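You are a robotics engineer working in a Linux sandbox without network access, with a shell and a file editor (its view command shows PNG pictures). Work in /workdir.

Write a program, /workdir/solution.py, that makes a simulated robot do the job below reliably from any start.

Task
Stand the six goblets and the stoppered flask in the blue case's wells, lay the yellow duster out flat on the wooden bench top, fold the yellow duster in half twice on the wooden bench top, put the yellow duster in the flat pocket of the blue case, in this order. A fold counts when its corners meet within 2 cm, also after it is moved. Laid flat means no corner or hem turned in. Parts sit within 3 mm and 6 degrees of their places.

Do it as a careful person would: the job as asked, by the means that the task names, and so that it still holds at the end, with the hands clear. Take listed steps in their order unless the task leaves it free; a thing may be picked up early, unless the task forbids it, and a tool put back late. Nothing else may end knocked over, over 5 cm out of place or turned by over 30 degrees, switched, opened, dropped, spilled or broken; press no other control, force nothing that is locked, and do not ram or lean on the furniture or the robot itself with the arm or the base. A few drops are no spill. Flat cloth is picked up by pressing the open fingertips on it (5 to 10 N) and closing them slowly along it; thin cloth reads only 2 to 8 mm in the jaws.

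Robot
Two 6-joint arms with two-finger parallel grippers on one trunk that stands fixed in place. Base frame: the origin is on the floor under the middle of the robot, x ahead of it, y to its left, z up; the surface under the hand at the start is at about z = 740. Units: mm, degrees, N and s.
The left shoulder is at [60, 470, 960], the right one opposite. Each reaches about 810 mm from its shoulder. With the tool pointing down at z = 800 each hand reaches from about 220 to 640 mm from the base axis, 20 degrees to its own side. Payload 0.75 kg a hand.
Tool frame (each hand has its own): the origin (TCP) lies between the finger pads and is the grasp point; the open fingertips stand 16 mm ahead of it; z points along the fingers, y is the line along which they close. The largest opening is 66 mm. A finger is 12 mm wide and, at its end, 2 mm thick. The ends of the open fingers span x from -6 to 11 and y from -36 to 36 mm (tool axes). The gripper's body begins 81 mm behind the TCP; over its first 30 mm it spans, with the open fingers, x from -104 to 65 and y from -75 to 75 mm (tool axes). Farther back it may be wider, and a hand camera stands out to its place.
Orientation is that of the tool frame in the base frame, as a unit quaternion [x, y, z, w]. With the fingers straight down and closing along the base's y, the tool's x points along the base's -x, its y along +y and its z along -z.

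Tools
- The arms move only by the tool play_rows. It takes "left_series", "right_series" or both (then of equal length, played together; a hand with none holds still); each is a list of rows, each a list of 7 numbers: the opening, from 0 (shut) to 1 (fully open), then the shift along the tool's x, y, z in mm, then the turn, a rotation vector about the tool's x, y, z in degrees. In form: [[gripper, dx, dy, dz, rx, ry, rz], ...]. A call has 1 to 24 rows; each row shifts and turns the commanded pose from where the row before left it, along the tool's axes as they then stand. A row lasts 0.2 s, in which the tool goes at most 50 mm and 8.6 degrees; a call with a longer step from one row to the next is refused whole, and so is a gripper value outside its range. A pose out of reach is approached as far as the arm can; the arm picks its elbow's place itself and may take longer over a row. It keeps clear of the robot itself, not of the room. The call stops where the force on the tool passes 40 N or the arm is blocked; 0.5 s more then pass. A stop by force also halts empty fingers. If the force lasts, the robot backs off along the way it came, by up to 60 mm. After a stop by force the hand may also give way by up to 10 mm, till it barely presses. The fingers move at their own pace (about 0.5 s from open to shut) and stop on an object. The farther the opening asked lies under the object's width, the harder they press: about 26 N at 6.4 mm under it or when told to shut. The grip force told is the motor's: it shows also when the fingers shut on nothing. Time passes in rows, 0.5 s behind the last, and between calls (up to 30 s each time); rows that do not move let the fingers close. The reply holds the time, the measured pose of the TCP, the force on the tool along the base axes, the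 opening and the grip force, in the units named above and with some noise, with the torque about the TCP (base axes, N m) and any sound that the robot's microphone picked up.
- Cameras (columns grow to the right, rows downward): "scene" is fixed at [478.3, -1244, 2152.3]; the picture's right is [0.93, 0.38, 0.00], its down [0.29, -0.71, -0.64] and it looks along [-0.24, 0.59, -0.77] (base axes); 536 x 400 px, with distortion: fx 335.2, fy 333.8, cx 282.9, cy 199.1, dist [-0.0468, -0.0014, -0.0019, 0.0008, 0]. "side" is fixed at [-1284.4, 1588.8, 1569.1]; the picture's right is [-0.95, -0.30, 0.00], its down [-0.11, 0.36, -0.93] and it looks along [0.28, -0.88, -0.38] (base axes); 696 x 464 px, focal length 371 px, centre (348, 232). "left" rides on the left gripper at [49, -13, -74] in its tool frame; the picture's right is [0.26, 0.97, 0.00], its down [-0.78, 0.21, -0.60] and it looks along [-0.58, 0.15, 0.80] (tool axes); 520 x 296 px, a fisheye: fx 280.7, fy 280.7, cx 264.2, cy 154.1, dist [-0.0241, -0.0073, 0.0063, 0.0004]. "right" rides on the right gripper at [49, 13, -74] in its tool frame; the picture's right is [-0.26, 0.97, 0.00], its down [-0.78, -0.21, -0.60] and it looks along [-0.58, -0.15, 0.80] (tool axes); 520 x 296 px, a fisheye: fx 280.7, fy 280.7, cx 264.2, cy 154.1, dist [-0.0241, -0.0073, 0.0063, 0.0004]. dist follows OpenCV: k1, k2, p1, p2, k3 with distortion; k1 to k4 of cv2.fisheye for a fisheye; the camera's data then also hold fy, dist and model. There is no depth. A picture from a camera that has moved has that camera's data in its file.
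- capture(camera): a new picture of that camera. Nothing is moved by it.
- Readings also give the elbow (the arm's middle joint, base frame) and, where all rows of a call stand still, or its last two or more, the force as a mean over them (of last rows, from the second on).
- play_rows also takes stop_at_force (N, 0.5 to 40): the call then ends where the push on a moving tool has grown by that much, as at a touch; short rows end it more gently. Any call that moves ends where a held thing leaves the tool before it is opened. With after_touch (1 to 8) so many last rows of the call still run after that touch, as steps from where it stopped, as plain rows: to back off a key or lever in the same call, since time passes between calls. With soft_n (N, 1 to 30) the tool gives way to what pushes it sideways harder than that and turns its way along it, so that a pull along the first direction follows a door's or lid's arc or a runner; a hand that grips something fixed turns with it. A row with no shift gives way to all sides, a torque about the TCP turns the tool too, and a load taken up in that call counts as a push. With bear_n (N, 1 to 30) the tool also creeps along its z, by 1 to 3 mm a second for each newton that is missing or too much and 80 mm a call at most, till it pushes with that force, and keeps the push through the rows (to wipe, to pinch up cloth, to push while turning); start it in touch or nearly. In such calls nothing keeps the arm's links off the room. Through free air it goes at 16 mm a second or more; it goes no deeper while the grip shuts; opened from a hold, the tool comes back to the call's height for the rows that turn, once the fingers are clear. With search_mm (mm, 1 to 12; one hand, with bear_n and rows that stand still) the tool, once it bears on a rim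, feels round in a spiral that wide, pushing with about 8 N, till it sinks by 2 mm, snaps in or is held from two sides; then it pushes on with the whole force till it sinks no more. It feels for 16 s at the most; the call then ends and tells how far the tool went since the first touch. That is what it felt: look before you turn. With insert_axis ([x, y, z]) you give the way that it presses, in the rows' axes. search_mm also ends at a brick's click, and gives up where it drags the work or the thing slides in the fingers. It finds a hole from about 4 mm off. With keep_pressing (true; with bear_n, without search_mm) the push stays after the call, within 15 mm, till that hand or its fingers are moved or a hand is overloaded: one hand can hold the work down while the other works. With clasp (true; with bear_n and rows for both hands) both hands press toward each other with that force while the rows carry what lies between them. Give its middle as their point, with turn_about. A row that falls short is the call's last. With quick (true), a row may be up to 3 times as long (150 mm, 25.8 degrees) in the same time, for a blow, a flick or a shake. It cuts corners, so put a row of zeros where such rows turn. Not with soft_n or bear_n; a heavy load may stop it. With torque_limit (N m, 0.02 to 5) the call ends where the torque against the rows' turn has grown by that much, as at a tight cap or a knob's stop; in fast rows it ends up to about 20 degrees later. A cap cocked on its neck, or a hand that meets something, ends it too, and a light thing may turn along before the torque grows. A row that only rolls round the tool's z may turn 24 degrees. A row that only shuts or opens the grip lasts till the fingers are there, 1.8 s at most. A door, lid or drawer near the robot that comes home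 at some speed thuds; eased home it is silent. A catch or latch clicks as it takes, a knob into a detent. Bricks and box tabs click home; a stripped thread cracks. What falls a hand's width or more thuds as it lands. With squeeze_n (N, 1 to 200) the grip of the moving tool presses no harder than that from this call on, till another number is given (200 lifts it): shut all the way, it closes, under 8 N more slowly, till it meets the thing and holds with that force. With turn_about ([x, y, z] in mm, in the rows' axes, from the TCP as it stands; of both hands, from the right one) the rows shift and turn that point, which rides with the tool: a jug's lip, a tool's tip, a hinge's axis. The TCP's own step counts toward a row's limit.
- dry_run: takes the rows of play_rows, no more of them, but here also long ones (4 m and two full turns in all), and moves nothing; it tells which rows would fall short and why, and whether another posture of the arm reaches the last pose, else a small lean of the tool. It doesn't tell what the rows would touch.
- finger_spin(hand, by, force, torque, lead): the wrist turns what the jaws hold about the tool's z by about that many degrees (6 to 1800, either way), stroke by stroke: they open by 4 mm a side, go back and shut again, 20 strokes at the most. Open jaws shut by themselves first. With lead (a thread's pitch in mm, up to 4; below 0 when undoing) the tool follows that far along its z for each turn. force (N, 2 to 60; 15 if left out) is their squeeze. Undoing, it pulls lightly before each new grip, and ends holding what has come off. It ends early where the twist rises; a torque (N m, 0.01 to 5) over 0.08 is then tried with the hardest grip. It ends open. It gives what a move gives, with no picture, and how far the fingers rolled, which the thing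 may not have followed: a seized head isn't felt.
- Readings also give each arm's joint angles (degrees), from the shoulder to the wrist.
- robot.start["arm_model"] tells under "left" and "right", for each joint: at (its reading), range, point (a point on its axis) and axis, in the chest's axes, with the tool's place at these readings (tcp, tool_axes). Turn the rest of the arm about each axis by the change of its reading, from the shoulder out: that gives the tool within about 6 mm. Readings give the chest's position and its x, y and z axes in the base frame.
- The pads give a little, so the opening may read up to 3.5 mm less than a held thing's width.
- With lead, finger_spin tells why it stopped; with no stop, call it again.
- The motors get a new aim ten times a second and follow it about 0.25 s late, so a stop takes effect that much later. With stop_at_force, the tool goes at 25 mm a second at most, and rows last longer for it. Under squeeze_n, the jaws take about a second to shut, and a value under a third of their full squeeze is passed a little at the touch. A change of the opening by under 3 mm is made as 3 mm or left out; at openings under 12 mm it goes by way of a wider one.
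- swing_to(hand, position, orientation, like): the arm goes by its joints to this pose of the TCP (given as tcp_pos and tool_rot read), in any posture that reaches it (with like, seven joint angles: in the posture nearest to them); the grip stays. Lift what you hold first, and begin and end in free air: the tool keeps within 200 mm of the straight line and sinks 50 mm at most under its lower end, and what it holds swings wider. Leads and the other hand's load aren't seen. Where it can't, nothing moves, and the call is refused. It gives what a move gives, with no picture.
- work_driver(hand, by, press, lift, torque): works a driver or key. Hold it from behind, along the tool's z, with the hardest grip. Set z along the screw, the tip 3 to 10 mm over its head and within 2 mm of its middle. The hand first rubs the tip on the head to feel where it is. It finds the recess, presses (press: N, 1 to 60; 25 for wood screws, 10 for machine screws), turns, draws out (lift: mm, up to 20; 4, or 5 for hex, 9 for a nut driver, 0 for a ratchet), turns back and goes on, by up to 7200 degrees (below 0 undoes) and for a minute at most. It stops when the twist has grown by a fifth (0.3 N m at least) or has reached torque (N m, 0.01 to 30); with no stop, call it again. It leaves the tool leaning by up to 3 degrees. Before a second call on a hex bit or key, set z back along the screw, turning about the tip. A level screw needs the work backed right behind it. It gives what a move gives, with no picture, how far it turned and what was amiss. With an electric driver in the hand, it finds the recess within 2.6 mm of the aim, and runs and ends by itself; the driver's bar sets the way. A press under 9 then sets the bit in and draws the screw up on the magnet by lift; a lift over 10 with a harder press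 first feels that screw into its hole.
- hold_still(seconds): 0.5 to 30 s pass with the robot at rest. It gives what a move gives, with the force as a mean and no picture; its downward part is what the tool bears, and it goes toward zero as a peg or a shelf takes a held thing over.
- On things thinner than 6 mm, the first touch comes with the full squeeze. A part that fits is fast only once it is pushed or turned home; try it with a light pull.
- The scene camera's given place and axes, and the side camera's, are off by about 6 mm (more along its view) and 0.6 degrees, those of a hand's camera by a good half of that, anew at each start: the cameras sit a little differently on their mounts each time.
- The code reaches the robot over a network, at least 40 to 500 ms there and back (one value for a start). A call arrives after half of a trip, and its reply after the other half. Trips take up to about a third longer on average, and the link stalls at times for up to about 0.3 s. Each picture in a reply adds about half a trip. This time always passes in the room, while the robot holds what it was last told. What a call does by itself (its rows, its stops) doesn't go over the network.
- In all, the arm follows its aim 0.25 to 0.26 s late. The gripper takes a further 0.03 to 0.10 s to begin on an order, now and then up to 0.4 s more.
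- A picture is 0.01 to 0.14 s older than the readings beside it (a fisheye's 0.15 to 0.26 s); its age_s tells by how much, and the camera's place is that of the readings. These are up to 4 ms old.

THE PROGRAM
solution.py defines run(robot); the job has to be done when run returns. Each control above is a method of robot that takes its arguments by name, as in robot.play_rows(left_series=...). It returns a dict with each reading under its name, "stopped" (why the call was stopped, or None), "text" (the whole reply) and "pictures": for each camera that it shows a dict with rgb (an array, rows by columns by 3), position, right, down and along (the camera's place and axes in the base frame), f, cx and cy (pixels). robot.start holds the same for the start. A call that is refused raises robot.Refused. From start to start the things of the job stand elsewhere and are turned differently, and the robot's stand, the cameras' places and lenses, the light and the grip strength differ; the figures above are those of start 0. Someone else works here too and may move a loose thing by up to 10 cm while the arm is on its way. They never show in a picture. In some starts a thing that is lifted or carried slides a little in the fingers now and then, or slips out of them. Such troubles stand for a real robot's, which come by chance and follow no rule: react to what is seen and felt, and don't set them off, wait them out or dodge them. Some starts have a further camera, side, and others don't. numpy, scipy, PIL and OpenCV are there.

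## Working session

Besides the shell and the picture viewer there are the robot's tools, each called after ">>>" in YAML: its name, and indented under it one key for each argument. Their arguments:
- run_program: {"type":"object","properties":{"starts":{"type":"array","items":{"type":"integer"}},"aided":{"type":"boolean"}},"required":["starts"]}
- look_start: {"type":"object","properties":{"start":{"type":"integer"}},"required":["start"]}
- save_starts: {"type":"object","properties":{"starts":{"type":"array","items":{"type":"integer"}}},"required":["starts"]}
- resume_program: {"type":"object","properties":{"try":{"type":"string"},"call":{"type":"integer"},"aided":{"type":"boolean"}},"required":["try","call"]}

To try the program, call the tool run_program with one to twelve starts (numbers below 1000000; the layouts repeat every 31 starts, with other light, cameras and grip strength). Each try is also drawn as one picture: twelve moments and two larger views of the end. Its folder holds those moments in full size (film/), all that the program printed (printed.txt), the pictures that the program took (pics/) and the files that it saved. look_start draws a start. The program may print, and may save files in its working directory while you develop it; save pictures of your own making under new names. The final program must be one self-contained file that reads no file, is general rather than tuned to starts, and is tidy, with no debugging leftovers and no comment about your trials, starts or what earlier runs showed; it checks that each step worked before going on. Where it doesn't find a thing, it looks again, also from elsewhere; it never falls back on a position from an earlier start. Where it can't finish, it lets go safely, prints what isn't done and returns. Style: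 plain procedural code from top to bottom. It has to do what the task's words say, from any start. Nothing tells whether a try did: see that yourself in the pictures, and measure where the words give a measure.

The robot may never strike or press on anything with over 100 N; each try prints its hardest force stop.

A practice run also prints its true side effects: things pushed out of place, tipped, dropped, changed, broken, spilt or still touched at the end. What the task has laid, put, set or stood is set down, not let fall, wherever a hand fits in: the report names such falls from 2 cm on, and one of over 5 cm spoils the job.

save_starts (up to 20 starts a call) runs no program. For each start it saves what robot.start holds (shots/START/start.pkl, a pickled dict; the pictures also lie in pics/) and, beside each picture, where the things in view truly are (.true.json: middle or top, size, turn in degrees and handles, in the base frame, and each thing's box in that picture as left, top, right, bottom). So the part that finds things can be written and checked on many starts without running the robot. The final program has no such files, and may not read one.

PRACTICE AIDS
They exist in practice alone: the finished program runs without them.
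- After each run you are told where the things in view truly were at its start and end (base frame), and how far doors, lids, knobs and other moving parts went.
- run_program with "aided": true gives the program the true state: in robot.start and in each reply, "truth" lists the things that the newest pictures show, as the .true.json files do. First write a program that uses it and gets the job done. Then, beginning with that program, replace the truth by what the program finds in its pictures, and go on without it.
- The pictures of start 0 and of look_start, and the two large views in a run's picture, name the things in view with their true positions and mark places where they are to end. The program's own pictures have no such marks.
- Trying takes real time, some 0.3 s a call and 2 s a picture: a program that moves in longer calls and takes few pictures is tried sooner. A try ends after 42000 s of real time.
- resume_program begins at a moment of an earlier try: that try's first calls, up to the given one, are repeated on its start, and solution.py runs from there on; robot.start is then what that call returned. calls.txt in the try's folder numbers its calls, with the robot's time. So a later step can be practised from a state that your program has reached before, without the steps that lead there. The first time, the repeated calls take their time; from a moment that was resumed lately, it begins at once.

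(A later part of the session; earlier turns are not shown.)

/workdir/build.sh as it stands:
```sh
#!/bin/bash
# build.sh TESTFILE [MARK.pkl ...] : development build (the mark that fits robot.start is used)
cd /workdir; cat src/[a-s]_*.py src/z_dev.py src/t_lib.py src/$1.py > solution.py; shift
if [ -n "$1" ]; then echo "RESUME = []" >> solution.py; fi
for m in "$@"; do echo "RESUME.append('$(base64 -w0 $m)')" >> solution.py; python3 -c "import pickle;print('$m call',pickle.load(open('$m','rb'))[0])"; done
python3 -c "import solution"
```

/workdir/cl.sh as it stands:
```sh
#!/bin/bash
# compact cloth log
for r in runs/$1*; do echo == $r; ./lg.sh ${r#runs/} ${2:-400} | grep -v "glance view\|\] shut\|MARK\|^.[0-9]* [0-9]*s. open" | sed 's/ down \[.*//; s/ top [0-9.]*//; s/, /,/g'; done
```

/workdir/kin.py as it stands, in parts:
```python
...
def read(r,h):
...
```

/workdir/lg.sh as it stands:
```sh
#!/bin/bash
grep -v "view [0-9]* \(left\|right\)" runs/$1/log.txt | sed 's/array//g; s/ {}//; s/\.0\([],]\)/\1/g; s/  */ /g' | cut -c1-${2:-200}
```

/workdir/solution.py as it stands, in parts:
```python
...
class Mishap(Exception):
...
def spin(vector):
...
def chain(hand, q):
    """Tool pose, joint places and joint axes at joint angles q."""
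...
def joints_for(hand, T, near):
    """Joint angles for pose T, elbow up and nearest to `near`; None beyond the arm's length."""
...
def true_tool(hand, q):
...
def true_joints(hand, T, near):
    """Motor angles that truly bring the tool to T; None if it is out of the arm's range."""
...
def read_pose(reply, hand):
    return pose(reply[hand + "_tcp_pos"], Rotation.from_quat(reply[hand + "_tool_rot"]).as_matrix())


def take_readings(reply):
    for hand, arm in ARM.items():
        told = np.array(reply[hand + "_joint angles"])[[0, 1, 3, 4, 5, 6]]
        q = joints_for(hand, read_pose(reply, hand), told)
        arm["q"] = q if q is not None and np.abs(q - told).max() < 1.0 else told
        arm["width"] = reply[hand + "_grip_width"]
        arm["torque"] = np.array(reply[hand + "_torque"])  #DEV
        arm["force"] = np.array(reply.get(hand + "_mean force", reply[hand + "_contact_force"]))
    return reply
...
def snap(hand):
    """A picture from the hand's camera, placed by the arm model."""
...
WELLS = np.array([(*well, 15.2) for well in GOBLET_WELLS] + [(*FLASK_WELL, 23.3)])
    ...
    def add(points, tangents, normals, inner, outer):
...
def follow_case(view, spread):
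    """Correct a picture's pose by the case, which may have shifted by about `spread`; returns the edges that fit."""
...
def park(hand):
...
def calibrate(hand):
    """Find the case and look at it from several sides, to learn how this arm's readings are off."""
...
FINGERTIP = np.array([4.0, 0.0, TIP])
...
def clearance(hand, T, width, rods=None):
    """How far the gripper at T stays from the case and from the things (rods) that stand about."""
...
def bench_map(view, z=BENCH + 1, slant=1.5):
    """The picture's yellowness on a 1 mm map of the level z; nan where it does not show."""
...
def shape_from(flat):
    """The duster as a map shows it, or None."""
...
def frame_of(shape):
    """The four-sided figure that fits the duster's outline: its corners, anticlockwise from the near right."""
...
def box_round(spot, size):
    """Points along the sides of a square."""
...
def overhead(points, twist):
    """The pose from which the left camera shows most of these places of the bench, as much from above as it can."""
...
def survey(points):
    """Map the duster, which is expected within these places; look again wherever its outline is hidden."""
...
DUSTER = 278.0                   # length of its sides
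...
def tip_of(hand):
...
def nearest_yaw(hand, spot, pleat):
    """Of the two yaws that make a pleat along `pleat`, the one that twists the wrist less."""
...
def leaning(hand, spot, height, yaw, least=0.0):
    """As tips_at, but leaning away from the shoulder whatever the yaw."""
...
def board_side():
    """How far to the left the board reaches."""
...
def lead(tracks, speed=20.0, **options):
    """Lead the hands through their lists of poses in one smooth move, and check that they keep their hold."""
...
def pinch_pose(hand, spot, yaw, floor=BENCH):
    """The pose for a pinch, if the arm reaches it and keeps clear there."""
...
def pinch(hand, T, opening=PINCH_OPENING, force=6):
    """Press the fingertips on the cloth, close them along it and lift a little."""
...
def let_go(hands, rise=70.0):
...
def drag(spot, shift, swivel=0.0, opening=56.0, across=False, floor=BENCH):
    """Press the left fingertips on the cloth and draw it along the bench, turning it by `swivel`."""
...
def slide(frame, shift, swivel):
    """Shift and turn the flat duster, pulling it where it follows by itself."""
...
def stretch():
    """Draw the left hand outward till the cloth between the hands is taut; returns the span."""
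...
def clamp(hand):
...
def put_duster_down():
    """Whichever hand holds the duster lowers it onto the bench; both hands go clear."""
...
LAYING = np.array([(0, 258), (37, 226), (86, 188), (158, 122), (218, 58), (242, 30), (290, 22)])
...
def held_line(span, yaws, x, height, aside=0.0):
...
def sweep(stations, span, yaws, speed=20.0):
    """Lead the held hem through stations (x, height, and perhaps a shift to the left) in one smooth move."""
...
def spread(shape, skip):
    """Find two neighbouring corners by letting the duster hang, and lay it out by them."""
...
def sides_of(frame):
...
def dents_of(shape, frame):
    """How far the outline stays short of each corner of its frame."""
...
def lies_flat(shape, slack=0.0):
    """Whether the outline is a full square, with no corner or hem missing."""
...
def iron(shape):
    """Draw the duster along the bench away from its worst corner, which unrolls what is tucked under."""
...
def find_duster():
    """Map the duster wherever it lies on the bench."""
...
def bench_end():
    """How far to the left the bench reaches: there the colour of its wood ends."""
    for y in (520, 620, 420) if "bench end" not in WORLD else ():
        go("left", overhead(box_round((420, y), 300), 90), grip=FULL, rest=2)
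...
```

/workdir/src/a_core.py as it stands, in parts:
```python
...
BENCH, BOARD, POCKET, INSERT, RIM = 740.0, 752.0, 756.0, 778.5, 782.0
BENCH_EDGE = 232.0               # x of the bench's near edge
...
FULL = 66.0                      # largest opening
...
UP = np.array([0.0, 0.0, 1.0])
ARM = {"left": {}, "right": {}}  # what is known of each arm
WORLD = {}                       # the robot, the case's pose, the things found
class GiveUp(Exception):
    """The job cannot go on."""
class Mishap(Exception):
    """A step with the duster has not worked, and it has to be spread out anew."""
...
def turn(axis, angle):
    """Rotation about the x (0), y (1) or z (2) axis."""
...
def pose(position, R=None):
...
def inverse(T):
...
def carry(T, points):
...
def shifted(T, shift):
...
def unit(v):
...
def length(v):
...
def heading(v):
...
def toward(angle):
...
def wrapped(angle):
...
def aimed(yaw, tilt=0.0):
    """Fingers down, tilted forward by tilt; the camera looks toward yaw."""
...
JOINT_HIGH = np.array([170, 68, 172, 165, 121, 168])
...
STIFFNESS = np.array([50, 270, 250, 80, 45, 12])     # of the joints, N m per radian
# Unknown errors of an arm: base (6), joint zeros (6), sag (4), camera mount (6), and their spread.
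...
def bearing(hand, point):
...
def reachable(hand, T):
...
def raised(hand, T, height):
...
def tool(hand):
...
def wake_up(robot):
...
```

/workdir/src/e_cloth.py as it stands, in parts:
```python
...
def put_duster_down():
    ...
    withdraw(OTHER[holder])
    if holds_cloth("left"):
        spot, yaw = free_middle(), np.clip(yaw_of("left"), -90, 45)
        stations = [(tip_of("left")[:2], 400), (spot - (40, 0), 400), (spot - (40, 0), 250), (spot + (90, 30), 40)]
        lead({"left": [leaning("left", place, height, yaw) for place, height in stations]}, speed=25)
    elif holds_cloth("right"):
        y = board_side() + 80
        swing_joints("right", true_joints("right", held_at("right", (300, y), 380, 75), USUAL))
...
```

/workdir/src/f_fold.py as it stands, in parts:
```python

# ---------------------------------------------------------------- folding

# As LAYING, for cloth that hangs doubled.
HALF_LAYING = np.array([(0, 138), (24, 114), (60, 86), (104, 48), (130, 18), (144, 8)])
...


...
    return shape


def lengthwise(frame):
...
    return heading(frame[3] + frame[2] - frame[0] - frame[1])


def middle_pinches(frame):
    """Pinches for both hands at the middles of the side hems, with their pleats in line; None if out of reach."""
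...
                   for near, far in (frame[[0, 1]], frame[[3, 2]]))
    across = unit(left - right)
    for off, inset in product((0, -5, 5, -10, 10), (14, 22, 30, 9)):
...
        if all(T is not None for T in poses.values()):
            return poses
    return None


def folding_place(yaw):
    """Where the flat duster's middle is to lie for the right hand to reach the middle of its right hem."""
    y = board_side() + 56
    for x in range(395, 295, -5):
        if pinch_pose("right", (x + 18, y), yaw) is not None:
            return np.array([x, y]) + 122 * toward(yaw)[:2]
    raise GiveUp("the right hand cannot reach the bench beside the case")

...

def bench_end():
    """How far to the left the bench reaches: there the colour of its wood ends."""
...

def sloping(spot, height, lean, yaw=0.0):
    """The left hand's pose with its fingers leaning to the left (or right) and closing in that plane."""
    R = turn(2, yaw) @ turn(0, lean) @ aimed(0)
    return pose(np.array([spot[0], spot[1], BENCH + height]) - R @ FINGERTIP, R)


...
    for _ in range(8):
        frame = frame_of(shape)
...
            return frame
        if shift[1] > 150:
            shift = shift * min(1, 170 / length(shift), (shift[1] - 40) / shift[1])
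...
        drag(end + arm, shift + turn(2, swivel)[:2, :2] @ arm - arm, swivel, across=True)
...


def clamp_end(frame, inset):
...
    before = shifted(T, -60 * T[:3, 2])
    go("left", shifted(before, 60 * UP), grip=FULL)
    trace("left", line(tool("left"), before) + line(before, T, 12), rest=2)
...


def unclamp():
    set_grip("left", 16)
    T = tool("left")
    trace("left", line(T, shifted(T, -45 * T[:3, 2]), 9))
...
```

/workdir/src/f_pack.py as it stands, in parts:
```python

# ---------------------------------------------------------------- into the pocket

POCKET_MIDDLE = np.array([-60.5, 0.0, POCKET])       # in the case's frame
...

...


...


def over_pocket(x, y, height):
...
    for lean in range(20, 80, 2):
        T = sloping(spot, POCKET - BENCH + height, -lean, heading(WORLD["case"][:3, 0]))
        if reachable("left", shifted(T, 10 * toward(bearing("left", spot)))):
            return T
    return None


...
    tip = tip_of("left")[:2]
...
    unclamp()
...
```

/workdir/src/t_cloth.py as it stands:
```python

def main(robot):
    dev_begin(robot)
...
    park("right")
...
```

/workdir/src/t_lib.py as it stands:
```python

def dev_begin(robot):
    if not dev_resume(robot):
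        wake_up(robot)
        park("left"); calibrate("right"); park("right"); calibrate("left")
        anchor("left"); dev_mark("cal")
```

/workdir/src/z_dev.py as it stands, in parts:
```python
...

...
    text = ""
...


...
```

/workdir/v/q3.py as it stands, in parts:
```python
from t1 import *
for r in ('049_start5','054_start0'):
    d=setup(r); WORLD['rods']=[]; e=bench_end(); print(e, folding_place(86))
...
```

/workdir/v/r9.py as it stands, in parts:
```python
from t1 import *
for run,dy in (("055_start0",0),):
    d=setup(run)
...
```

```bash
cd /workdir && python3 - <<'E'
s=open('src/h_set.py').read()
assert s.count("USUAL = np.array([0, 0, 0, 0, 90, 0])\n")==1
open('src/h_set.py','w').write(s.replace("USUAL = np.array([0, 0, 0, 0, 90, 0])\n",""))
s=open('src/a_core.py').read()
s=s.replace("np.array([0, 0, 0, 0, 90, 0])","USUAL")
s=s.replace("STIFFNESS = ","USUAL = np.array([0, 0, 0, 0, 90, 0])                # a wrist that points the fingers down\nSTIFFNESS = ")
open('src/a_core.py','w').write(s)
old=open('src/f_fold.py').read()
i=old.index("def bench_end"); j=old.index("def sloping")
bench_end=old[i:j]
open('src/f_fold.py','w').write('''

# ---------------------------------------------------------------- folding

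# As LAYING, for cloth that hangs doubled.
HALF_LAYING = np.array([(0, 138), (24, 114), (60, 86), (104, 48), (130, 18), (144, 8)])
OVERHANG = 27.0                  # of the duster over the bench's end, for a clamp on both its faces


def resurvey(points, share):
    """Map the duster again; it has to cover about this share of its full size."""
    shape = survey(points)
    if shape is None or not 0.86 * share < shape["area"] / DUSTER ** 2 < 1.17 * share:
        raise Mishap("the duster does not lie as it should")
    return shape


def lengthwise(frame):
    """The heading of the frame's near and far sides."""
    return heading(frame[3] + frame[2] - frame[0] - frame[1])


def middle_pinches(frame):
    """Pinches for both hands at the middles of the side hems, with their pleats in line; None if out of reach."""
    right, left = ((near + far) / 2 if min(frame[:, 0]) > BENCH_EDGE - 5 else far + DUSTER / 2 * unit(near - far)
                   for near, far in (frame[[0, 1]], frame[[3, 2]]))
    across = unit(left - right)
    for off, inset in product((0, -5, 5, -10, 10), (14, 22, 30, 9)):
        poses = {"left": pinch_pose("left", left - 14 * across, heading(-across)),
                 "right": pinch_pose("right", right + inset * across, heading(across) + off)}
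        if all(T is not None for T in poses.values()):
            return poses
    return None


def folding_place(yaw):
    """Where the flat duster's middle is to lie for the right hand to reach the middle of its right hem."""
    y = board_side() + 56
    for x in range(395, 295, -5):
        if pinch_pose("right", (x + 18, y), yaw) is not None:
            return np.array([x, y]) + 122 * toward(yaw)[:2]
    raise GiveUp("the right hand cannot reach the bench beside the case")


def take_middles(shape):
    """Slide the flat duster to where both hands reach it, and pinch the middles of its side hems.

    Returns how far its far hem lies to the left of its near one."""
    yaw = 86
    goal = folding_place(yaw)
    for _ in range(8):
        frame = frame_of(shape)
        frame = np.roll(frame, -int(np.argmin([abs(wrapped(heading(frame[k - 1] - frame[k]) - yaw)) for k in range(4)])), 0)
        poses = middle_pinches(frame)
        dev_print("frame", frame.round().tolist(), "goal", goal.round(), yaw); dev_report("")  #DEV
        if poses is not None:
            dev_mark("placed")  #DEV
            for hand, T in poses.items():
                pinch(hand, T)
            return DUSTER * unit(frame[1] + frame[2] - frame[0] - frame[3]) @ unit(frame[2] - frame[1])
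        slide(frame, goal - frame.mean(0), yaw - lengthwise(frame))
        shape = resurvey(box_round(goal, 330), 0.95)
    raise Mishap("the flat duster could not be slid within both hands' reach")


def first_fold(shape):
    """Lift the duster by its middle line till both halves hang together, and lay them down."""
    skew, yaws = take_middles(shape), {"right": 90, "left": -90}
    lead({hand: [raised(hand, tool(hand), 150)] for hand in ARM}, speed=14)
    span, drift = length(tip_of("left") - tip_of("right")), np.clip(4 * skew, 0, 36)
    sweep([(436, 170, drift)], span - 5, yaws)
    span = stretch() - 10
    dev_print("skew", round(skew, 1), "drift", round(drift)); dev_now("hanging"); dev_mark("fold1up")  #DEV
    # Drawn down a little sideways, the upper half comes to lie that way on the lower one.
    sweep([(436 - ahead, height, drift * (1 - ahead / HALF_LAYING[-1, 0])) for ahead, height in HALF_LAYING], span, yaws, speed=14)
    let_go(list(ARM))
    park("right")
    strip = resurvey(box_round((360, board_side() + 180), 300), 0.5)
    dev_folded("FOLD1", strip); dev_mark("fold1")  #DEV
    return strip


'''+bench_end+'''def sloping(spot, height, lean, yaw=0.0):
    """The left hand's pose with its fingers leaning to the left (or right) and closing in that plane."""
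    R = turn(2, yaw) @ turn(0, lean) @ aimed(0)
    return pose(np.array([spot[0], spot[1], BENCH + height]) - R @ FINGERTIP, R)


def slide_to_end(shape, share):
    """Draw the folded duster along the bench till its left side sticks out over the bench's end."""
    for _ in range(8):
        frame = frame_of(shape)
        end, along = (frame[2] + frame[3]) / 2, toward(lengthwise(frame))[:2]
        shift, swivel = np.array([np.clip(end[0], 345, 400), bench_end() + OVERHANG]) - end, 90 - lengthwise(frame)
        dev_print("to end", shift.round(), round(swivel))  #DEV
        if -6 < shift[1] < 4 and abs(swivel) < 5 and abs(shift[0]) < 15:
            return frame
        if shift[1] > 150:
            shift = shift * min(1, 170 / length(shift), (shift[1] - 40) / shift[1])
        arm = -58 * along if shift[1] > 0 else -(length(frame[2] - frame[1]) - 40) * along
        drag(end + arm, shift + turn(2, swivel)[:2, :2] @ arm - arm, swivel, across=True)
        shape = resurvey(frame + shift, share)
    raise Mishap("the folded duster could not be slid to the bench's end")


def clamp_end(frame, inset):
    """Clamp the side that sticks out, `inset` from its far corner."""
    yaw = lengthwise(frame) - 90
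    spot = frame[2] + inset * unit(frame[3] - frame[2])
    T = sloping(spot + (bench_end() + 2 - spot[1]) * toward(yaw + 90)[:2], 4, -45, yaw)
    before = shifted(T, -60 * T[:3, 2])
    go("left", shifted(before, 60 * UP), grip=FULL)
    trace("left", line(tool("left"), before) + line(before, T, 12), rest=2)
    if not clamp("left"):
        raise Mishap("the clamp at the bench's end missed")
    dev_print("clamp tip", tip_of("left").round(1), ARM["left"]["width"], ARM["left"]["force"]); dev_now("clamped")  #DEV


def unclamp():
    set_grip("left", 16)
    T = tool("left")
    trace("left", line(T, shifted(T, -45 * T[:3, 2]), 9))
    lead({"left": [raised("left", tool("left"), 60)]})


def second_fold(strip):
    """Clamp one end of the strip and carry it over to the other end."""
    frame = slide_to_end(strip, 0.5)
    dev_folded("at end", strip, frame); WORLD["frame"] = frame; dev_mark("atend")  #DEV
    clamp_end(frame, 52)
    yaw, tip = lengthwise(frame) - 90, tip_of("left")[:2]
    way = -toward(yaw + 90)[:2]
    reach = (frame[1:3].mean(0) - tip) @ way - 3.5
    lead({"left": [sloping(tip + reach * (1 - np.cos(a)) * way, 4 + 4 * a / np.pi + 0.88 * reach * np.sin(a) ** 1.4,
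                           -45 + 95 * a / np.pi, yaw) for a in np.linspace(0, np.pi, 29)[1:]]}, speed=30, rest=1)
    unclamp()
    square = resurvey(box_round(frame.mean(0) + 70 * way, 190), 0.25)
    dev_folded("FOLD2", square); dev_mark("fold2")  #DEV
    return square
''')
open('src/f_pack.py','w').write('''

# ---------------------------------------------------------------- into the pocket

POCKET_MIDDLE = np.array([-60.5, 0.0, POCKET])       # in the case's frame
POCKET_SIZE = np.array([181.0, 192.0])

# As LAYING, for the duster folded twice and clamped beside its corners.
SQUARE_LAYING = np.array([(0, 122), (16, 102), (48, 72), (84, 42), (106, 18), (116, 8)])


def turn_square(square):
    """Turn the folded duster by a quarter, pressing near its corners, so that its hems face the bench's end."""
    frame = frame_of(square)
    spot = frame[1] + 58 * unit(frame.mean(0) - frame[1])
    goal = np.array([405, min(spot[1] + 170, bench_end() - 55)])
    if not drag(spot, goal - spot, 180 - lengthwise(frame), opening=44, across=True):
        raise Mishap("the folded duster is out of reach")
    square = resurvey(box_round(goal - 30, 190), 0.25)
    dev_folded("turned", square)  #DEV
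    return square


def over_pocket(x, y, height):
    """The left hand's pose over a place in the pocket, leaning as far as the reach needs."""
    spot = carry(WORLD["case"], POCKET_MIDDLE + (x, y, 0))
    for lean in range(20, 80, 2):
        T = sloping(spot, POCKET - BENCH + height, -lean, heading(WORLD["case"][:3, 0]))
        if reachable("left", shifted(T, 10 * toward(bearing("left", spot)))):
            return T
    return None


def carry_to_pocket(square):
    """Clamp all layers beside their corners, and draw the square down into the pocket from the right to the left."""
    frame = slide_to_end(turn_square(square), 0.25)
    WORLD["frame"] = frame; dev_mark("atend2")  #DEV
    clamp_end(frame, 38)
    tip = tip_of("left")[:2]
    lead({"left": [sloping(tip - (0, back), height, lean) for back, height, lean in ((10, 60, -30), (50, 150, -20), (110, 210, -20))]}, speed=14)
    lead({"left": [over_pocket(0, -55, 190)]}, speed=22, rest=5)
    lead({"left": [over_pocket(0.3 * ahead - 4, ahead - 66, height) for ahead, height in SQUARE_LAYING]}, speed=12, rest=1)
    unclamp()


def in_pocket():
    """Look whether the duster lies wholly in the pocket, and set it straight there."""
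    for _ in range(3):
        middle = carry(WORLD["case"], POCKET_MIDDLE)
        go("left", overhead(box_round(middle, 200), 135), grip=FULL, rest=2)
        view = snap("left")
        follow_case(view, 4)
        shape = shape_from(bench_map(view, POCKET + 4))
        dev_shape(shape, None, "glance"); dev_folded("PACKED", shape); dev_mark("packed")  #DEV
        if shape is None or shape["area"] < 0.2 * DUSTER ** 2:
            return False
        frame, square = frame_of(shape), heading(WORLD["case"][:3, 1])
        places = carry(inverse(WORLD["case"]), np.c_[shape["outline"], shape["outline"][:, 0] * 0]) - POCKET_MIDDLE
        room = (POCKET_SIZE / 2 - np.abs(places[:, :2])).min()
        swivel = wrapped(4 * (square - lengthwise(frame))) / 4
        dev_print("room", round(room), "off", (frame.mean(0) - middle[:2]).round(), "turned", round(-swivel))  #DEV
        if room > 3 and abs(swivel) < 12:
            return True
        drag(frame.mean(0), middle[:2] - frame.mean(0), swivel, opening=44, floor=POCKET + 4)
    return room > -3


def see_to_duster():
    """Lay the duster out, fold it twice and put it in the pocket; after a mishap, begin again."""
    WORLD["rods"] = [(carry(WORLD["case"], (x, y, POCKET)), carry(WORLD["case"], (x, y, 885 if radius > 20 else 830)), radius + 3)
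                     for x, y, radius in WELLS]
    for attempt in range(14):
        try:
            shape = iron(find_duster())
            if shape is None:
                continue
            if not lies_flat(shape, min(2.0 * attempt, 7)):
                spread(shape, attempt)
                continue
            dev_report("FLAT"); dev_mark("flat")  #DEV
            carry_to_pocket(second_fold(first_fold(shape)))
            if in_pocket():
                return
        except Mishap as mishap:
            dev_print("MISHAP", mishap); dev_now("mishap"); dev_budget()  #DEV
            put_duster_down()
    raise GiveUp("the duster is not folded and in the pocket")
''')
s=open('src/z_dev.py').read()
s+='''

def dev_folded(tag, shape, frame=None):
    if shape is None: return dev_print(tag, "no shape")
    frame = frame_of(shape) if frame is None else frame
    c = dev_cloth(); t = dev_truth("yellow duster")[0] if c is not None else None
    text = ""
    if c is not None:
        d = {(i, j): length(c[i] - c[j]) for i in range(4) for j in range(i)}
        text = "open %.2f corners %s" % (t["lies_open"], c.round().astype(int).tolist())
        text += " APART %s" % sorted(round(v) for v in d.values() if v < 100)
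    dev_print(tag, "area", round(shape["area"]), "sides", sides_of(frame).round().astype(int).tolist(), "dents", dents_of(shape, frame).round().astype(int).tolist(), text)


def dev_budget():
    DEV["mishaps"] = DEV.get("mishaps", 0) + 1
    if DEV["mishaps"] > DEV.get("budget", 99): raise GiveUp("dev budget")
'''
open('src/z_dev.py','w').write(s)
open('src/t_cloth.py','w').write('''
def main(robot):
    dev_begin(robot)
    DEV["budget"] = 2
    park("right")
    see_to_duster()
    dev_print("CLOTH DONE")
''')
open('src/t_lib.py','w').write('''

def dev_begin(robot):
    if not dev_resume(robot):
        wake_up(robot)
        park("left"); calibrate("right"); park("right"); calibrate("left")
        anchor("left"); dev_mark("cal")
''')
E
mkdir -p v/old && mv src/t_dry.py src/t_edge1.py src/t_f1.py src/t_f2.py src/t_iron.py src/t_s1.py src/t_x.py v/old/
./build.sh t_cloth && python3 -m pyflakes solution.py 2>&1 | head; grep -n "together\|truth_now" solution.py
```

```text
python3.13: No module named pyflakes
1545:    """Lift the duster by its middle line till both halves hang together, and lay them down."""
```

```bash
cd /workdir && cat > names.py <<'E'
"""undefined / unused names in a python file"""
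import ast, builtins, symtable, sys, re
src=open(sys.argv[1]).read(); top=symtable.symtable(src,'s','exec')
defined={s.get_name() for s in top.get_symbols() if s.is_assigned() or s.is_imported() or s.is_namespace()}
used=set()
def walk(t):
    for s in t.get_symbols():
        if s.is_referenced() and (s.is_global() or t is top):
            used.add(s.get_name())
            if s.get_name() not in defined and not hasattr(builtins,s.get_name()): print('UNDEFINED',s.get_name(),'in',t.get_name())
    for c in t.get_children(): walk(c)
walk(top)
print('unused:',sorted(n for n in defined-used if not n.startswith('dev_') and n!='run'))
names=[n.name for n in ast.parse(src).body if isinstance(n,ast.FunctionDef)]
print('twice:',{n for n in names if names.count(n)>1})
E
python3 names.py solution.py; cd v && cat > fake.py <<'E'
from t1 import *
class Fake:
    class Refused(Exception): pass
    def __init__(s): s.T={h:chain(h,ARM[h]["q"])[0] for h in ARM}; s.q={h:ARM[h]["q"].copy() for h in ARM}; s.w={h:ARM[h]["width"] for h in ARM}; s.least=999; s.rows=0
    def reply(s):
        r=dict(stopped=None,text="")
        for h in ARM:
            q=s.q[h]; r[h+"_tcp_pos"]=s.T[h][:3,3]; r[h+"_tool_rot"]=Rotation.from_matrix(s.T[h][:3,:3]).as_quat()
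            r[h+"_joint angles"]=[q[0],q[1],0,*q[2:]]; r[h+"_grip_width"]=s.w[h]; r[h+"_torque"]=r[h+"_contact_force"]=np.zeros(3)
        return r
    def play_rows(s,**k):
        for h in ARM:
            for row in k.get(h+"_series",[]):
                s.T[h]=s.T[h]@pose(row[1:4],spin(row[4:])); q=joints_for(h,s.T[h],s.q[h]); s.rows+=1
                if q is None: print("  out of reach",h,s.T[h][:3,3].round()); continue
                if np.abs(q-s.q[h]).max()>40: print("  jump",h,s.q[h].round(),q.round())
                s.q[h]=q; s.w[h]=max(row[0]*66,2); s.least=min(s.least,clearance(h,true_tool(h,q),s.w[h]))
        return s.reply()
    def swing_to(s,hand,position,orientation,like):
        s.T[hand]=pose(position,Rotation.from_quat(orientation).as_matrix()); s.q[hand]=joints_for(hand,s.T[hand],s.q[hand]); return s.reply()
    def capture(s,**k): return {}
def fake(run):
    d=setup(run); S.dev_now=S.dev_mark=S.dev_report=lambda *a:None
    for h in ARM: ARM[h]["lag"]*=0; ARM[h]["command"]=chain(h,ARM[h]["q"])[0]
    WORLD["robot"]=f=Fake(); WORLD["bench end"]=carry(WORLD["board"],[-45,727,0])[1]
    WORLD["rods"] = [(carry(WORLD["case"], (x, y, POCKET)), carry(WORLD["case"], (x, y, 885 if radius > 20 else 830)), radius + 3) for x, y, radius in WELLS]
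    return f
def put(hand,T,grip=0.0,near=USUAL):
    f=WORLD["robot"]; q=true_joints(hand,T,near); ARM[hand].update(q=q,command=chain(hand,q)[0],grip=grip,width=max(grip,2)); f.T[hand]=chain(hand,q)[0]; f.q[hand]=q; f.w[hand]=max(grip,2)
def attempt(name,fn):
    f=WORLD["robot"]; f.least=999; f.rows=0
    try: fn(); print(name,"ok least",round(f.least),"rows",f.rows)
    except (Mishap,GiveUp) as e: print(name,"FAILS",e,[l.strip()[-40:] for l in traceback.format_exc().splitlines() if "line" in l and "solution" in l])
E
cat > r11.py <<'E'
from fake import *
for run in ("055_start0","049_start5"):
    f=fake(run); bs=board_side(); print(run,bs)
    g=folding_place(86); fr=g+np.array([(-139,-139),(139,-139),(139,139),(-139,139)])@turn(2,4)[:2,:2]
    P=middle_pinches(fr); print(g.round(),P is not None)
    for drift in (0,36):
        for h in ARM: put(h,P[h])
        def fold():
            yaws={"right":90,"left":-90}
            lead({hand: [raised(hand, tool(hand), 150)] for hand in ARM}, speed=14)
            sweep([(436, 170, drift)], 245, yaws); print("  lean",round(np.degrees(np.arccos(-tool("right")[2,2]))),tip_of("right").round())
            sweep([(436 - ahead, height, drift * (1 - ahead / HALF_LAYING[-1, 0])) for ahead, height in HALF_LAYING], 245, yaws, speed=14); print("  end",tip_of("right").round(),tip_of("left").round())
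            let_go(list(ARM)); park("right")
        attempt("fold1",fold)
    for h in ARM: put(h,held_line(210,{"right":85,"left":-90},340,330)[h])
    attempt("down both",put_duster_down)
    put("left",leaning("left",(380,140),640,0)); put("right",pose([330,110,1110],aimed(65,134)),0,np.array([65,41,84,0,-79,0])); attempt("down L, R bent",put_duster_down)
    put("left",leaning("left",(380,140),640,0),66); put("right",pose([330,110,1110],aimed(65,134)),0,np.array([65,41,84,0,-79,0])); attempt("down R",put_duster_down)
    put("left",over_pocket(0,-55,190)); attempt("down from pocket",put_duster_down)
    put("left",sloping((400,bench_end()+2),4,-45),66); attempt("missed clamp",put_duster_down)
    put("left",sloping((400,bench_end()-150),100,10)); attempt("down from arc",put_duster_down)
    put("right",P["right"]); ARM["right"]["width"]=0; put("left",P["left"]); attempt("R missed",put_duster_down)
    e=bench_end(); sq=np.array([(300,e-251),(440,e-251),(440,e-112),(300,e-112)])
    S.frame_of=lambda s:sq; S.resurvey=lambda *a:None; S.dev_folded=lambda *a:None
    attempt("turn",lambda:turn_square(None))
    S.slide_to_end=lambda *a:np.array([(305,e-112),(445,e-112),(445,e+27),(305,e+27)])
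    attempt("carry",lambda:carry_to_pocket(None))
    attempt("overhead",lambda:go("left", overhead(box_round(carry(WORLD["case"], POCKET_MIDDLE), 200), 135)))
    m=carry(WORLD["case"], POCKET_MIDDLE)[:2]
    print([pinch_pose("left",m+d,nearest_yaw("left",m,a),POCKET+4) is not None for d in ((0,0),(15,-15),(-15,15)) for a in (0,45,90,135)])
E
python3 r11.py
```

```text
unused: ['gripper_body', 'least_squares', 'look', 'on_level', 'stand_set']
twice: set()
055_start0 0.8405317812561321
[404. 179.] True
  lean 24 [436.  49. 910.]
  end [292.  56. 748.] [292. 301. 748.]
fold1 ok least 37 rows 94
  lean 32 [436.  85. 910.]
  end [292.  56. 748.] [292. 301. 748.]
fold1 ok least 37 rows 94
down both ok least 129 rows 60
down L, R bent ok least 117 rows 75
down R ok least 75 rows 77
down from pocket ok least 129 rows 61
missed clamp ok least 15 rows 21
down from arc ok least 129 rows 60
R missed ok least 34 rows 84
turn ok least 93 rows 37
carry ok least 5 rows 171
overhead ok least 77 rows 45
[False, False, True, True, False, False, True, True, False, False, True, True]
049_start5 93.59842563416352
[344. 271.] True
  lean 44 [436. 142. 910.]
  end [292. 149. 748.] [292. 394. 748.]
fold1 ok least 23 rows 100
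  lean 52 [436. 178. 910.]
  end [292. 149. 748.] [292. 394. 748.]
fold1 ok least 22 rows 102
down both ok least 129 rows 63
down L, R bent ok least 117 rows 78
down R ok least 48 rows 76
down from pocket ok least 129 rows 60
missed clamp ok least 15 rows 23
down from arc ok least 129 rows 59
R missed ok least 12 rows 86
turn ok least 93 rows 37
carry ok least 5 rows 171
overhead ok least 76 rows 44
[True, True, True, True, True, False, True, True, True, True, True, True]
```

```bash
cd /workdir && cat > ed.py <<'E'
def sub(p, *pairs):
    s=open(p).read()
    for a,b in pairs:
        assert s.count(a)==1,(p,a,s.count(a))
        s=s.replace(a,b)
    open(p,'w').write(s)
def swap(p, name, text):
    """replace a whole top-level function"""
    s=open(p).read(); i=s.index("def %s("%name); j=s.find("\n\n\n",i); j=len(s)-1 if j<0 else j
    open(p,'w').write(s[:i]+text.strip("\n")+s[j:] if text else s[:i]+s[j+3:])
E
python3 - <<'E'
from ed import *
sub('src/f_pack.py',("swivel, opening=44, floor=POCKET + 4)","swivel, opening=44, across=True, floor=POCKET + 4)"),
 ("                spread(shape, attempt)\n","                dev_print(\"SPREAD\"); dev_budget()  #DEV\n                spread(shape, attempt)\n"),
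 ('dev_now("mishap"); dev_budget()','dev_now("mishap")'))
sub('src/e_cloth.py',('''    if holds_cloth("left"):
        spot, yaw''','''    aloft = holds_cloth(holder) and (tip_of(holder)[2] > BENCH + 45 or tip_of(holder)[1] < board_side())
    if aloft and holder == "left":
        spot, yaw'''),('''    elif holds_cloth("right"):
''','''    elif aloft:
'''))
sub('src/t_cloth.py',('"budget"] = 2','"budget"] = 3'))
E
./build.sh t_cloth
```

```text
(no output)
```

>>> run_program:
  starts: [3,4,13,10]
  aided: true

```text
start 3: the program ran to its end; ended at 841 s after 329 calls; force stops 0; side effects: none; picture: runs/059_start3/film.png
truly, at the start (base frame, mm): small goblet middle [522.0, -309.0, 782.0], turned 81.0 degrees; small goblet middle [310.0, -241.0, 782.0], turned -147.0 degrees; small goblet middle [375.0, -161.0, 782.0], turned -26.0 degrees; small goblet middle [423.0, -244.0, 782.0], turned -159.0 degrees; small goblet middle [484.0, -172.0, 782.0], turned -30.0 degrees; small goblet middle [450.0, -302.0, 782.0], turned -76.0 degrees; engraved flask middle [555.0, -175.0, 805.0], turned -90.0 degrees; flask stopper middle [511.0, -257.0, 771.0], turned 36.0 degrees; yellow duster middle [518.0, 335.0, 757.0], its own corners [[425.0, 293.0, 741.0], [437.0, 372.0, 741.0], [604.0, 340.0, 741.0], [515.0, 242.0, 741.0]], 29% lying open; wooden bench top top [630.0, 110.0, 740.0], turned 90.0 degrees; flat pocket of the blue case top [384.0, -17.0, 756.0], turned 90.0 degrees; goblet set board middle [445.0, -110.0, 753.0], turned -90.0 degrees; blue presentation case middle [445.0, -17.0, 767.0], turned -90.0 degrees
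truly, at the end (base frame, mm): small goblet middle [522.0, -309.0, 782.0], turned 81.0 degrees; small goblet middle [310.0, -241.0, 782.0], turned -147.0 degrees; small goblet middle [375.0, -161.0, 782.0], turned -26.0 degrees; small goblet middle [423.0, -244.0, 782.0], turned -159.0 degrees; small goblet middle [484.0, -172.0, 782.0], turned -30.0 degrees; small goblet middle [450.0, -302.0, 782.0], turned -76.0 degrees; engraved flask middle [555.0, -175.0, 805.0], turned -90.0 degrees; yellow duster middle [293.0, 267.0, 751.0], its own corners [[285.0, 247.0, 741.0], [238.0, 106.0, 749.0], [372.0, 222.0, 743.0], [265.0, 398.0, 741.0]], 36% lying open; wooden bench top top [630.0, 110.0, 740.0], turned 90.0 degrees; flat pocket of the blue case top [384.0, -17.0, 756.0], turned 90.0 degrees; goblet set board middle [445.0, -110.0, 753.0], turned -90.0 degrees
truly, parts that move: brown carton left bottom flap turns from 90 (shut) to 0 (open) degrees: 0 at the start, 0 to 0 on the way, 0 at the end; brown carton front bottom flap turns from 90 (shut) to 0 (open) degrees: 0 at the start, 0 to 0 on the way, 0 at the end
                       ^^^^^^^^^^^^^^^^^^^^^^^^^^
<run_path>.GiveUp: dev budget

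start 4: the program ran to its end; ended at 330 s after 153 calls; force stops 2, the hardest at 40 N; side effects: duster is still touched; picture: runs/059_start4/film.png
truly, at the start (base frame, mm): small goblet middle [295.0, -262.0, 782.0], turned -166.0 degrees; small goblet middle [303.0, -333.0, 782.0], turned -4.0 degrees; small goblet middle [498.0, -204.0, 782.0], turned -86.0 degrees; small goblet middle [410.0, -313.0, 782.0], turned 13.0 degrees; small goblet middle [443.0, -256.0, 782.0], turned 39.0 degrees; small goblet middle [549.0, -399.0, 756.0], turned -2.0 degrees; engraved flask middle [587.0, -225.0, 805.0], turned 38.0 degrees; flask stopper middle [487.0, -391.0, 751.0], turned 5.0 degrees; yellow duster middle [582.0, 328.0, 755.0], its own corners [[500.0, 244.0, 751.0], [493.0, 325.0, 741.0], [648.0, 371.0, 741.0], [619.0, 240.0, 741.0]], 29% lying open; wooden bench top top [630.0, 60.0, 740.0], turned 90.0 degrees; flat pocket of the blue case top [385.0, -67.0, 756.0], turned 90.0 degrees; goblet set board middle [445.0, -160.0, 753.0], turned -90.0 degrees; blue presentation case middle [445.0, -67.0, 767.0], turned -90.0 degrees
truly, at the end (base frame, mm): small goblet middle [293.0, -290.0, 782.0], turned -162.0 degrees; small goblet middle [306.0, -360.0, 782.0], turned 0.0 degrees; small goblet middle [492.0, -218.0, 782.0], turned -82.0 degrees; small goblet middle [411.0, -333.0, 782.0], turned 17.0 degrees; small goblet middle [440.0, -274.0, 782.0], turned 43.0 degrees; small goblet middle [549.0, -401.0, 756.0], turned -1.0 degrees; engraved flask middle [582.0, -233.0, 805.0], turned 42.0 degrees; flask stopper middle [487.0, -394.0, 751.0], turned 4.0 degrees; yellow duster middle [233.0, 217.0, 882.0], its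 own corners [[172.0, 235.0, 870.0], [274.0, 278.0, 841.0], [148.0, 234.0, 938.0], [220.0, 223.0, 729.0]], 14% lying open; wooden bench top top [630.0, 60.0, 740.0], turned 90.0 degrees; flat pocket of the blue case top [370.0, -94.0, 756.0], turned 95.0 degrees; blue presentation case middle [430.0, -89.0, 767.0], turned -85.0 degrees; goblet set board middle [436.0, -178.0, 753.0], turned -86.0 degrees
  raise Mishap(why or "the duster slipped out")
<run_path>.Mishap: out of reach

start 13: the program ran to its end; ended at 361 s after 174 calls; force stops 1, the hardest at 40 N; side effects: none; picture: runs/059_start13/film.png
truly, at the start (base frame, mm): small goblet middle [320.0, -275.0, 782.0], turned -90.0 degrees; small goblet middle [332.0, -334.0, 782.0], turned 93.0 degrees; small goblet middle [374.0, -265.0, 782.0], turned 101.0 degrees; small goblet middle [420.0, -341.0, 782.0], turned -163.0 degrees; small goblet middle [504.0, -295.0, 782.0], turned 19.0 degrees; small goblet middle [504.0, -361.0, 782.0], turned 126.0 degrees; engraved flask middle [586.0, -266.0, 805.0], turned 74.0 degrees; flask stopper middle [386.0, -401.0, 771.0], turned -123.0 degrees; yellow duster middle [555.0, 274.0, 757.0], its own corners [[447.0, 268.0, 741.0], [501.0, 313.0, 769.0], [649.0, 287.0, 741.0], [554.0, 190.0, 741.0]], 25% lying open; wooden bench top top [630.0, 10.0, 740.0], turned 90.0 degrees; flat pocket of the blue case top [385.0, -117.0, 756.0], turned 90.0 degrees; goblet set board middle [445.0, -210.0, 753.0], turned -90.0 degrees; blue presentation case middle [445.0, -117.0, 767.0], turned -90.0 degrees
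truly, at the end (base frame, mm): small goblet middle [320.0, -275.0, 782.0], turned -90.0 degrees; small goblet middle [332.0, -334.0, 782.0], turned 93.0 degrees; small goblet middle [374.0, -265.0, 782.0], turned 101.0 degrees; small goblet middle [420.0, -341.0, 782.0], turned -163.0 degrees; small goblet middle [504.0, -295.0, 782.0], turned 19.0 degrees; small goblet middle [504.0, -361.0, 782.0], turned 126.0 degrees; engraved flask middle [586.0, -266.0, 805.0], turned 74.0 degrees; flask stopper middle [386.0, -401.0, 771.0], turned -123.0 degrees; yellow duster middle [340.0, 84.0, 757.0], its own corners [[271.0, 60.0, 758.0], [288.0, 58.0, 755.0], [260.0, 54.0, 751.0], [355.0, 89.0, 760.0]], 19% lying open; wooden bench top top [630.0, 10.0, 740.0], turned 90.0 degrees; flat pocket of the blue case top [385.0, -117.0, 756.0], turned 90.0 degrees; goblet set board middle [445.0, -210.0, 753.0], turned -90.0 degrees; blue presentation case middle [445.0, -117.0, 767.0], turned -90.0 degrees
                       ^^^^^^^^^^^^^^^^^^^^^^^^^^
<run_path>.GiveUp: dev budget

start 10: the program ran to its end; ended at 427 s after 191 calls; force stops 1, the hardest at 40 N; side effects: none; picture: runs/059_start10/film.png
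truly, at the start (base frame, mm): small goblet middle [320.0, -225.0, 782.0], turned -90.0 degrees; small goblet middle [447.0, -221.0, 782.0], turned 29.0 degrees; small goblet middle [394.0, -347.0, 782.0], turned 39.0 degrees; small goblet middle [350.0, -282.0, 782.0], turned -166.0 degrees; small goblet middle [458.0, -311.0, 782.0], turned 89.0 degrees; small goblet middle [585.0, -356.0, 782.0], turned 30.0 degrees; engraved flask middle [550.0, -210.0, 805.0], turned 12.0 degrees; flask stopper middle [343.0, -353.0, 771.0], turned 18.0 degrees; yellow duster middle [537.0, 264.0, 760.0], its own corners [[469.0, 244.0, 741.0], [479.0, 316.0, 743.0], [641.0, 262.0, 741.0], [564.0, 185.0, 741.0]], 22% lying open; wooden bench top top [630.0, 60.0, 740.0], turned 90.0 degrees; flat pocket of the blue case top [385.0, -67.0, 756.0], turned 90.0 degrees; blue presentation case middle [445.0, -67.0, 767.0], turned -90.0 degrees; goblet set board middle [445.0, -160.0, 753.0], turned -90.0 degrees
truly, at the end (base frame, mm): small goblet middle [319.0, -248.0, 782.0], turned -87.0 degrees; small goblet middle [445.0, -237.0, 782.0], turned 32.0 degrees; small goblet middle [399.0, -366.0, 782.0], turned 42.0 degrees; small goblet middle [352.0, -303.0, 782.0], turned -163.0 degrees; small goblet middle [461.0, -327.0, 782.0], turned 92.0 degrees; small goblet middle [590.0, -365.0, 782.0], turned 33.0 degrees; engraved flask middle [548.0, -221.0, 805.0], turned 15.0 degrees; flask stopper middle [348.0, -374.0, 771.0], turned 21.0 degrees; yellow duster middle [395.0, 171.0, 750.0], its own corners [[344.0, 14.0, 759.0], [340.0, 212.0, 748.0], [505.0, 255.0, 741.0], [328.0, 190.0, 741.0]], 31% lying open; wooden bench top top [630.0, 60.0, 740.0], turned 90.0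 degrees; flat pocket of the blue case top [375.0, -92.0, 756.0], turned 94.0 degrees; goblet set board middle [440.0, -177.0, 753.0], turned -87.0 degrees; blue presentation case middle [436.0, -88.0, 767.0], turned -86.0 degrees
                       ^^^^^^^^^^^^^^^^^^^^^^^^^^
<run_path>.GiveUp: dev budget
```

```bash
cd /workdir; ./cl.sh 059_start4 | cut -c1-210; ./cl.sh 059_start10 | cut -c1-210
```

```text
== runs/059_start4
[30 44s] map view 11 n 1 area 20459.0 open 0.29
[30 44s] flat? 20459 sides [143. 178. 199. 143.] dents [ 5. 25.5 29.2 56.5] hollow 50.7 doubt 0
[30 44s] SPREAD
[34 52s] pinch left [537. 322. 744.] yaw -62 tilt 0
[35 56s] stopped: stopped in row 8 (left hand): the held thing left the tool; the commanded pose is now the measured one
[46 79s] lowest [ 378. 123. 1177.] 1175.0 stem [ 383. 128. 1196.] 232
[46 79s] truth open 0.12 corners [[329,110,1425],[346,139,1351],[373,123,1168],[416,50,1215]] sides [81,186,96,235,261,177]
[53 92s] lowest [ 487. 192. 1108.] 1106.0 stem [ 486. 173. 1127.] 161
[53 92s] truth open 0.13 corners [[331,110,1341],[339,158,1279],[360,152,1086],[407,81,1117]] sides [79,194,90,238,260,192]
[60 105s] lowest [ 281. 144. 1087.] 1085.0 stem [ 280. 125. 1106.] 264
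[60 105s] truth open 0.14 corners [[205,71,1304],[231,118,1277],[250,122,1081],[294,58,1104]] sides [60,197,81,219,233,194]
[67 125s] MISHAP the hanging duster's lowest corner was missed
[68 125s] mishap open 0.14 corners [[205,71,1304],[231,118,1277],[253,119,1080],[294,58,1104]] sides [60,198,78,219,234,194]
[77 147s] map view 21 n 5 area 21583.0 open 0.26
[77 147s] flat? 21583 sides [168. 146. 186. 170.] dents [62.6 18.3 14.7 34.7] hollow 48.8 doubt 0
[77 147s] SPREAD
[81 156s] pinch left [531. 338. 744.] yaw -2 tilt 0
[92 188s] lowest [ 410. 171. 1096.] 1094.0 stem [ 408. 176. 1115.] 846
[92 188s] truth open 0.15 corners [[409,49,1199],[380,169,1402],[334,127,1184],[408,166,1088]] sides [237,227,127,161,109,315]
[97 200s] corners in tool [[-142,-61,-17],[-221,21,192],[-104,40,-1],[11,-2,-14]] 1.9
[100 212s] draped open 0.27 corners [[316,175,741],[467,319,825],[293,211,741],[389,71,854]] sides [225,221,204,170,42,262]
[104 219s] tail [294. 212.] held [390. 92. 828.] (([294.,212.]),127,-23,[19,179])
[105 223s] stopped: stopped in row 13 (left hand): the force on the tool passed its limit at 40 N (the readings are from after the stop) (hand on the other arm); the commanded pose is now the measured one
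[106 225s] stopped: stopped in row 7 (left hand): the force on the tool passed its limit at 40 N (the readings are from after the stop) (hand on the other arm); the commanded pose is now the measured one
[107 227s] pinch left [322. 212. 744.] yaw -71 tilt 0
[110 234s] MISHAP a pinch missed
[111 234s] mishap open 0.33 corners [[315,175,741],[514,281,765],[292,212,741],[369,48,773]] sides [226,233,184,142,43,274]
[119 251s] map view 26 n 1 area 28795.0 open 0.36
[119 251s] flat? 28795 sides [196. 339. 201. 155.] dents [34.4 11.5 24.8 47.5] hollow 40.8 doubt 0
[119 251s] SPREAD
[123 259s] pinch left [371. 240. 744.] yaw 29 tilt 0
[134 285s] lowest [ 401. 130. 1192.] 1190.0 stem [ 410. 151. 1210.] 324
[134 285s] truth open 0.14 corners [[342,123,1301],[434,206,1278],[332,145,1326],[418,150,1169]] sides [125,127,179,155,35,123]
[141 298s] lowest [ 373. 152. 1093.] 1091.0 stem [ 369. 143. 1112.] 501
[141 298s] truth open 0.14 corners [[301,126,1209],[401,202,1178],[290,149,1244],[373,153,1066]] sides [129,139,196,162,43,125]
[143 303s] stopped: out of reach
[148 318s] corners in tool [[-90,53,29],[11,3,86],[-104,73,65],[55,-4,-23]] 2.1
[150 327s] stopped: out of reach
[150 327s] MISHAP out of reach
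[151 327s] mishap open 0.23 corners [[211,235,865],[290,257,833],[168,239,921],[203,31,978]] sides [88,151,218,233,71,282]
[153 330s] stopped: out of reach
[153 330s] solution.py",line 2621,in main | File "solution.py",line 1724,in see_to_duster | File "solution.py",line 1217,in put_duster_down | File "solution.py",line 1208,in withdraw | lead({hand: [raised(hand,
[153 330s] real time 875
== runs/059_start10
[30 46s] map view 11 n 1 area 17186.0 open 0.22
[30 46s] flat? 17186 sides [120. 135. 195. 141.] dents [14.7 5.3 9.9 50.8] hollow 60.3 doubt 0
[30 46s] SPREAD
[34 57s] pinch left [568. 299. 744.] yaw -25 tilt 0
[45 86s] lowest [ 345. 131. 1195.] 1193.0 stem [ 350. 135. 1214.] 874
[45 86s] truth open 0.11 corners [[347,102,1186],[410,113,1219],[410,96,1389],[350,94,1269]] sides [73,171,134,83,213,81]
[52 99s] lowest [ 401. 205. 1108.] 1106.0 stem [ 401. 205. 1127.] 1180
[52 99s] truth open 0.14 corners [[370,135,1087],[429,157,1114],[444,103,1269],[368,110,1167]] sides [69,165,127,84,199,93]
[59 112s] lowest [ 490. 197. 1093.] 1091.0 stem [ 485. 186. 1112.] 293
[59 112s] truth open 0.13 corners [[347,57,1086],[407,74,1111],[419,32,1273],[343,39,1167]] sides [67,168,131,83,202,92]
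[59 112s] MISHAP the hanging duster's lowest corner was missed
[60 112s] mishap open 0.13 corners [[347,57,1086],[407,74,1111],[419,32,1273],[343,39,1167]] sides [67,168,131,83,202,92]
[70 139s] map view 21 n 5 area 25057.0 open 0.33
[70 139s] flat? 25057 sides [113. 230. 138. 208.] dents [12.2 12.7 15.5 10.7] hollow 11.9 doubt 0
[70 139s] SPREAD
[74 150s] pinch left [396. 351. 744.] yaw 42 tilt 0
[85 180s] lowest [ 390. 83. 1147.] 1145.0 stem [ 392. 99. 1166.] 629
[85 180s] truth open 0.14 corners [[332,117,1314],[387,167,1218],[397,85,1127],[371,114,1174]] sides [121,123,61,145,200,71]
[90 198s] corners in tool [[-118,60,101],[1,40,86],[14,-1,-30],[-4,18,19]] 2.2
[93 209s] draped open 0.32 corners [[364,270,755],[321,239,741],[393,59,867],[291,164,743]] sides [56,231,192,129,240,80]
[97 216s] tail [292. 168.] held [393. 88. 827.] (([292.,166.]),96,9,[50,74])
[100 222s] pinch left [312. 179. 744.] yaw -39 tilt 0
[102 227s] anchor refused it found no way there; nothing moved
[104 235s] stretch [ 1.9 27.6 -0.9] span 157 [(1.8,([ 7.5,-6.4,3.2])),(2.2,([ 0.7,2.1,-0.1]))]
[105 239s] stretch [-0.8 27.4 0.4] span 185 [(1.8,([10.2,-8. ,5.4])),(2.2,([2.6,5.3,0.1]))]
[106 243s] stretch [-0.8 3.1 -0. ] span 188 [(1.8,([10.2,-8.7,5.4])),(2.2,([5.2,9.5,1.4]))]
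[109 245s] hung 187 open 0.14 corners [[317,278,839],[267,97,884],[335,61,1109],[323,283,1062]] sides [193,238,227,223,347,263]
[111 252s] draped open 0.51 corners [[235,273,748],[248,73,749],[391,65,869],[435,268,783]] sides [200,187,225,203,286,273]
[115 260s] tail [239. 276.] held [392. 91. 827.] (([240.,277.]),86,-42,[154,139])
[118 263s] tail [252. 270.] held [424. 72. 826.] (([253.,271.]),91,-44,[159,139])
[121 267s] tail [271. 261.] held [445. 57. 825.] (([272.,262.]),90,-45,[137,154])
[124 274s] pinch left [295. 254. 744.] yaw -90 tilt 0
[127 280s] MISHAP a pinch missed
[128 280s] mishap open 0.51 corners [[258,252,746],[276,42,766],[442,32,867],[427,215,742]] sides [212,195,222,173,311,231]
[139 309s] map view 29 n 1 area 15231.0 open 0.19
[139 309s] flat? 15231 sides [137. 167. 89. 118.] dents [ 5.6 22.5 11.2 1.1] hollow 14.4 doubt 0
[139 309s] SPREAD
[143 318s] pinch left [369. 102. 744.] yaw -118 tilt 0
[154 343s] lowest [ 383. 211. 1100.] 1097.0 stem [ 378. 216. 1118.] 565
[154 343s] truth open 0.11 corners [[380,194,1098],[371,155,1194],[360,108,1362],[405,105,1196]] sides [104,175,172,135,278,60]
[161 356s] lowest [ 384. 118. 1098.] 1097.0 stem [ 383. 118. 1119.] 361
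[161 356s] truth open 0.11 corners [[383,107,1092],[375,70,1190],[359,28,1366],[401,21,1194]] sides [105,182,177,134,286,56]
[166 368s] corners in tool [[33,-14,-9],[-81,-15,22],[-239,-22,111],[-103,-62,4]] 1.6
[170 381s] draped open 0.24 corners [[371,55,841],[340,250,748],[423,275,791],[334,224,740]] sides [218,98,115,200,232,28]
[174 389s] tail [327. 229.] held [390. 91. 831.] (([327.,229.]),138,-31,[29,69])
[175 393s] stopped: stopped in row 15 (left hand): the arm was blocked (hand on the other arm); the commanded pose is now the measured one
[177 398s] pinch left [351. 222. 744.] yaw -87 tilt 0
[179 402s] stopped: stopped in row 5 (left hand): the force on the tool passed its limit at 40 N (the readings are from after the stop) (hand on the other arm); the commanded pose is now the measured one
[180 404s] MISHAP a pinch missed
[181 404s] mishap open 0.31 corners [[348,37,770],[337,234,748],[494,274,741],[327,211,741]] sides [198,163,179,178,280,26]
[190 427s] map view 37 n 1 area 24852.0 open 0.31
[190 427s] flat? 24852 sides [144. 340. 127. 190.] dents [38.9 25.2 5.3 41.8] hollow 39.6 doubt 0
[190 427s] SPREAD
[190 427s] File "solution.py",line 2552,in run | File "solution.py",line 2621,in main | File "solution.py",line 1715,in see_to_duster | File "solution.py",line 2608,in dev_budget | <run_path>.GiveUp: dev budget
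[190 427s] real time 996
```

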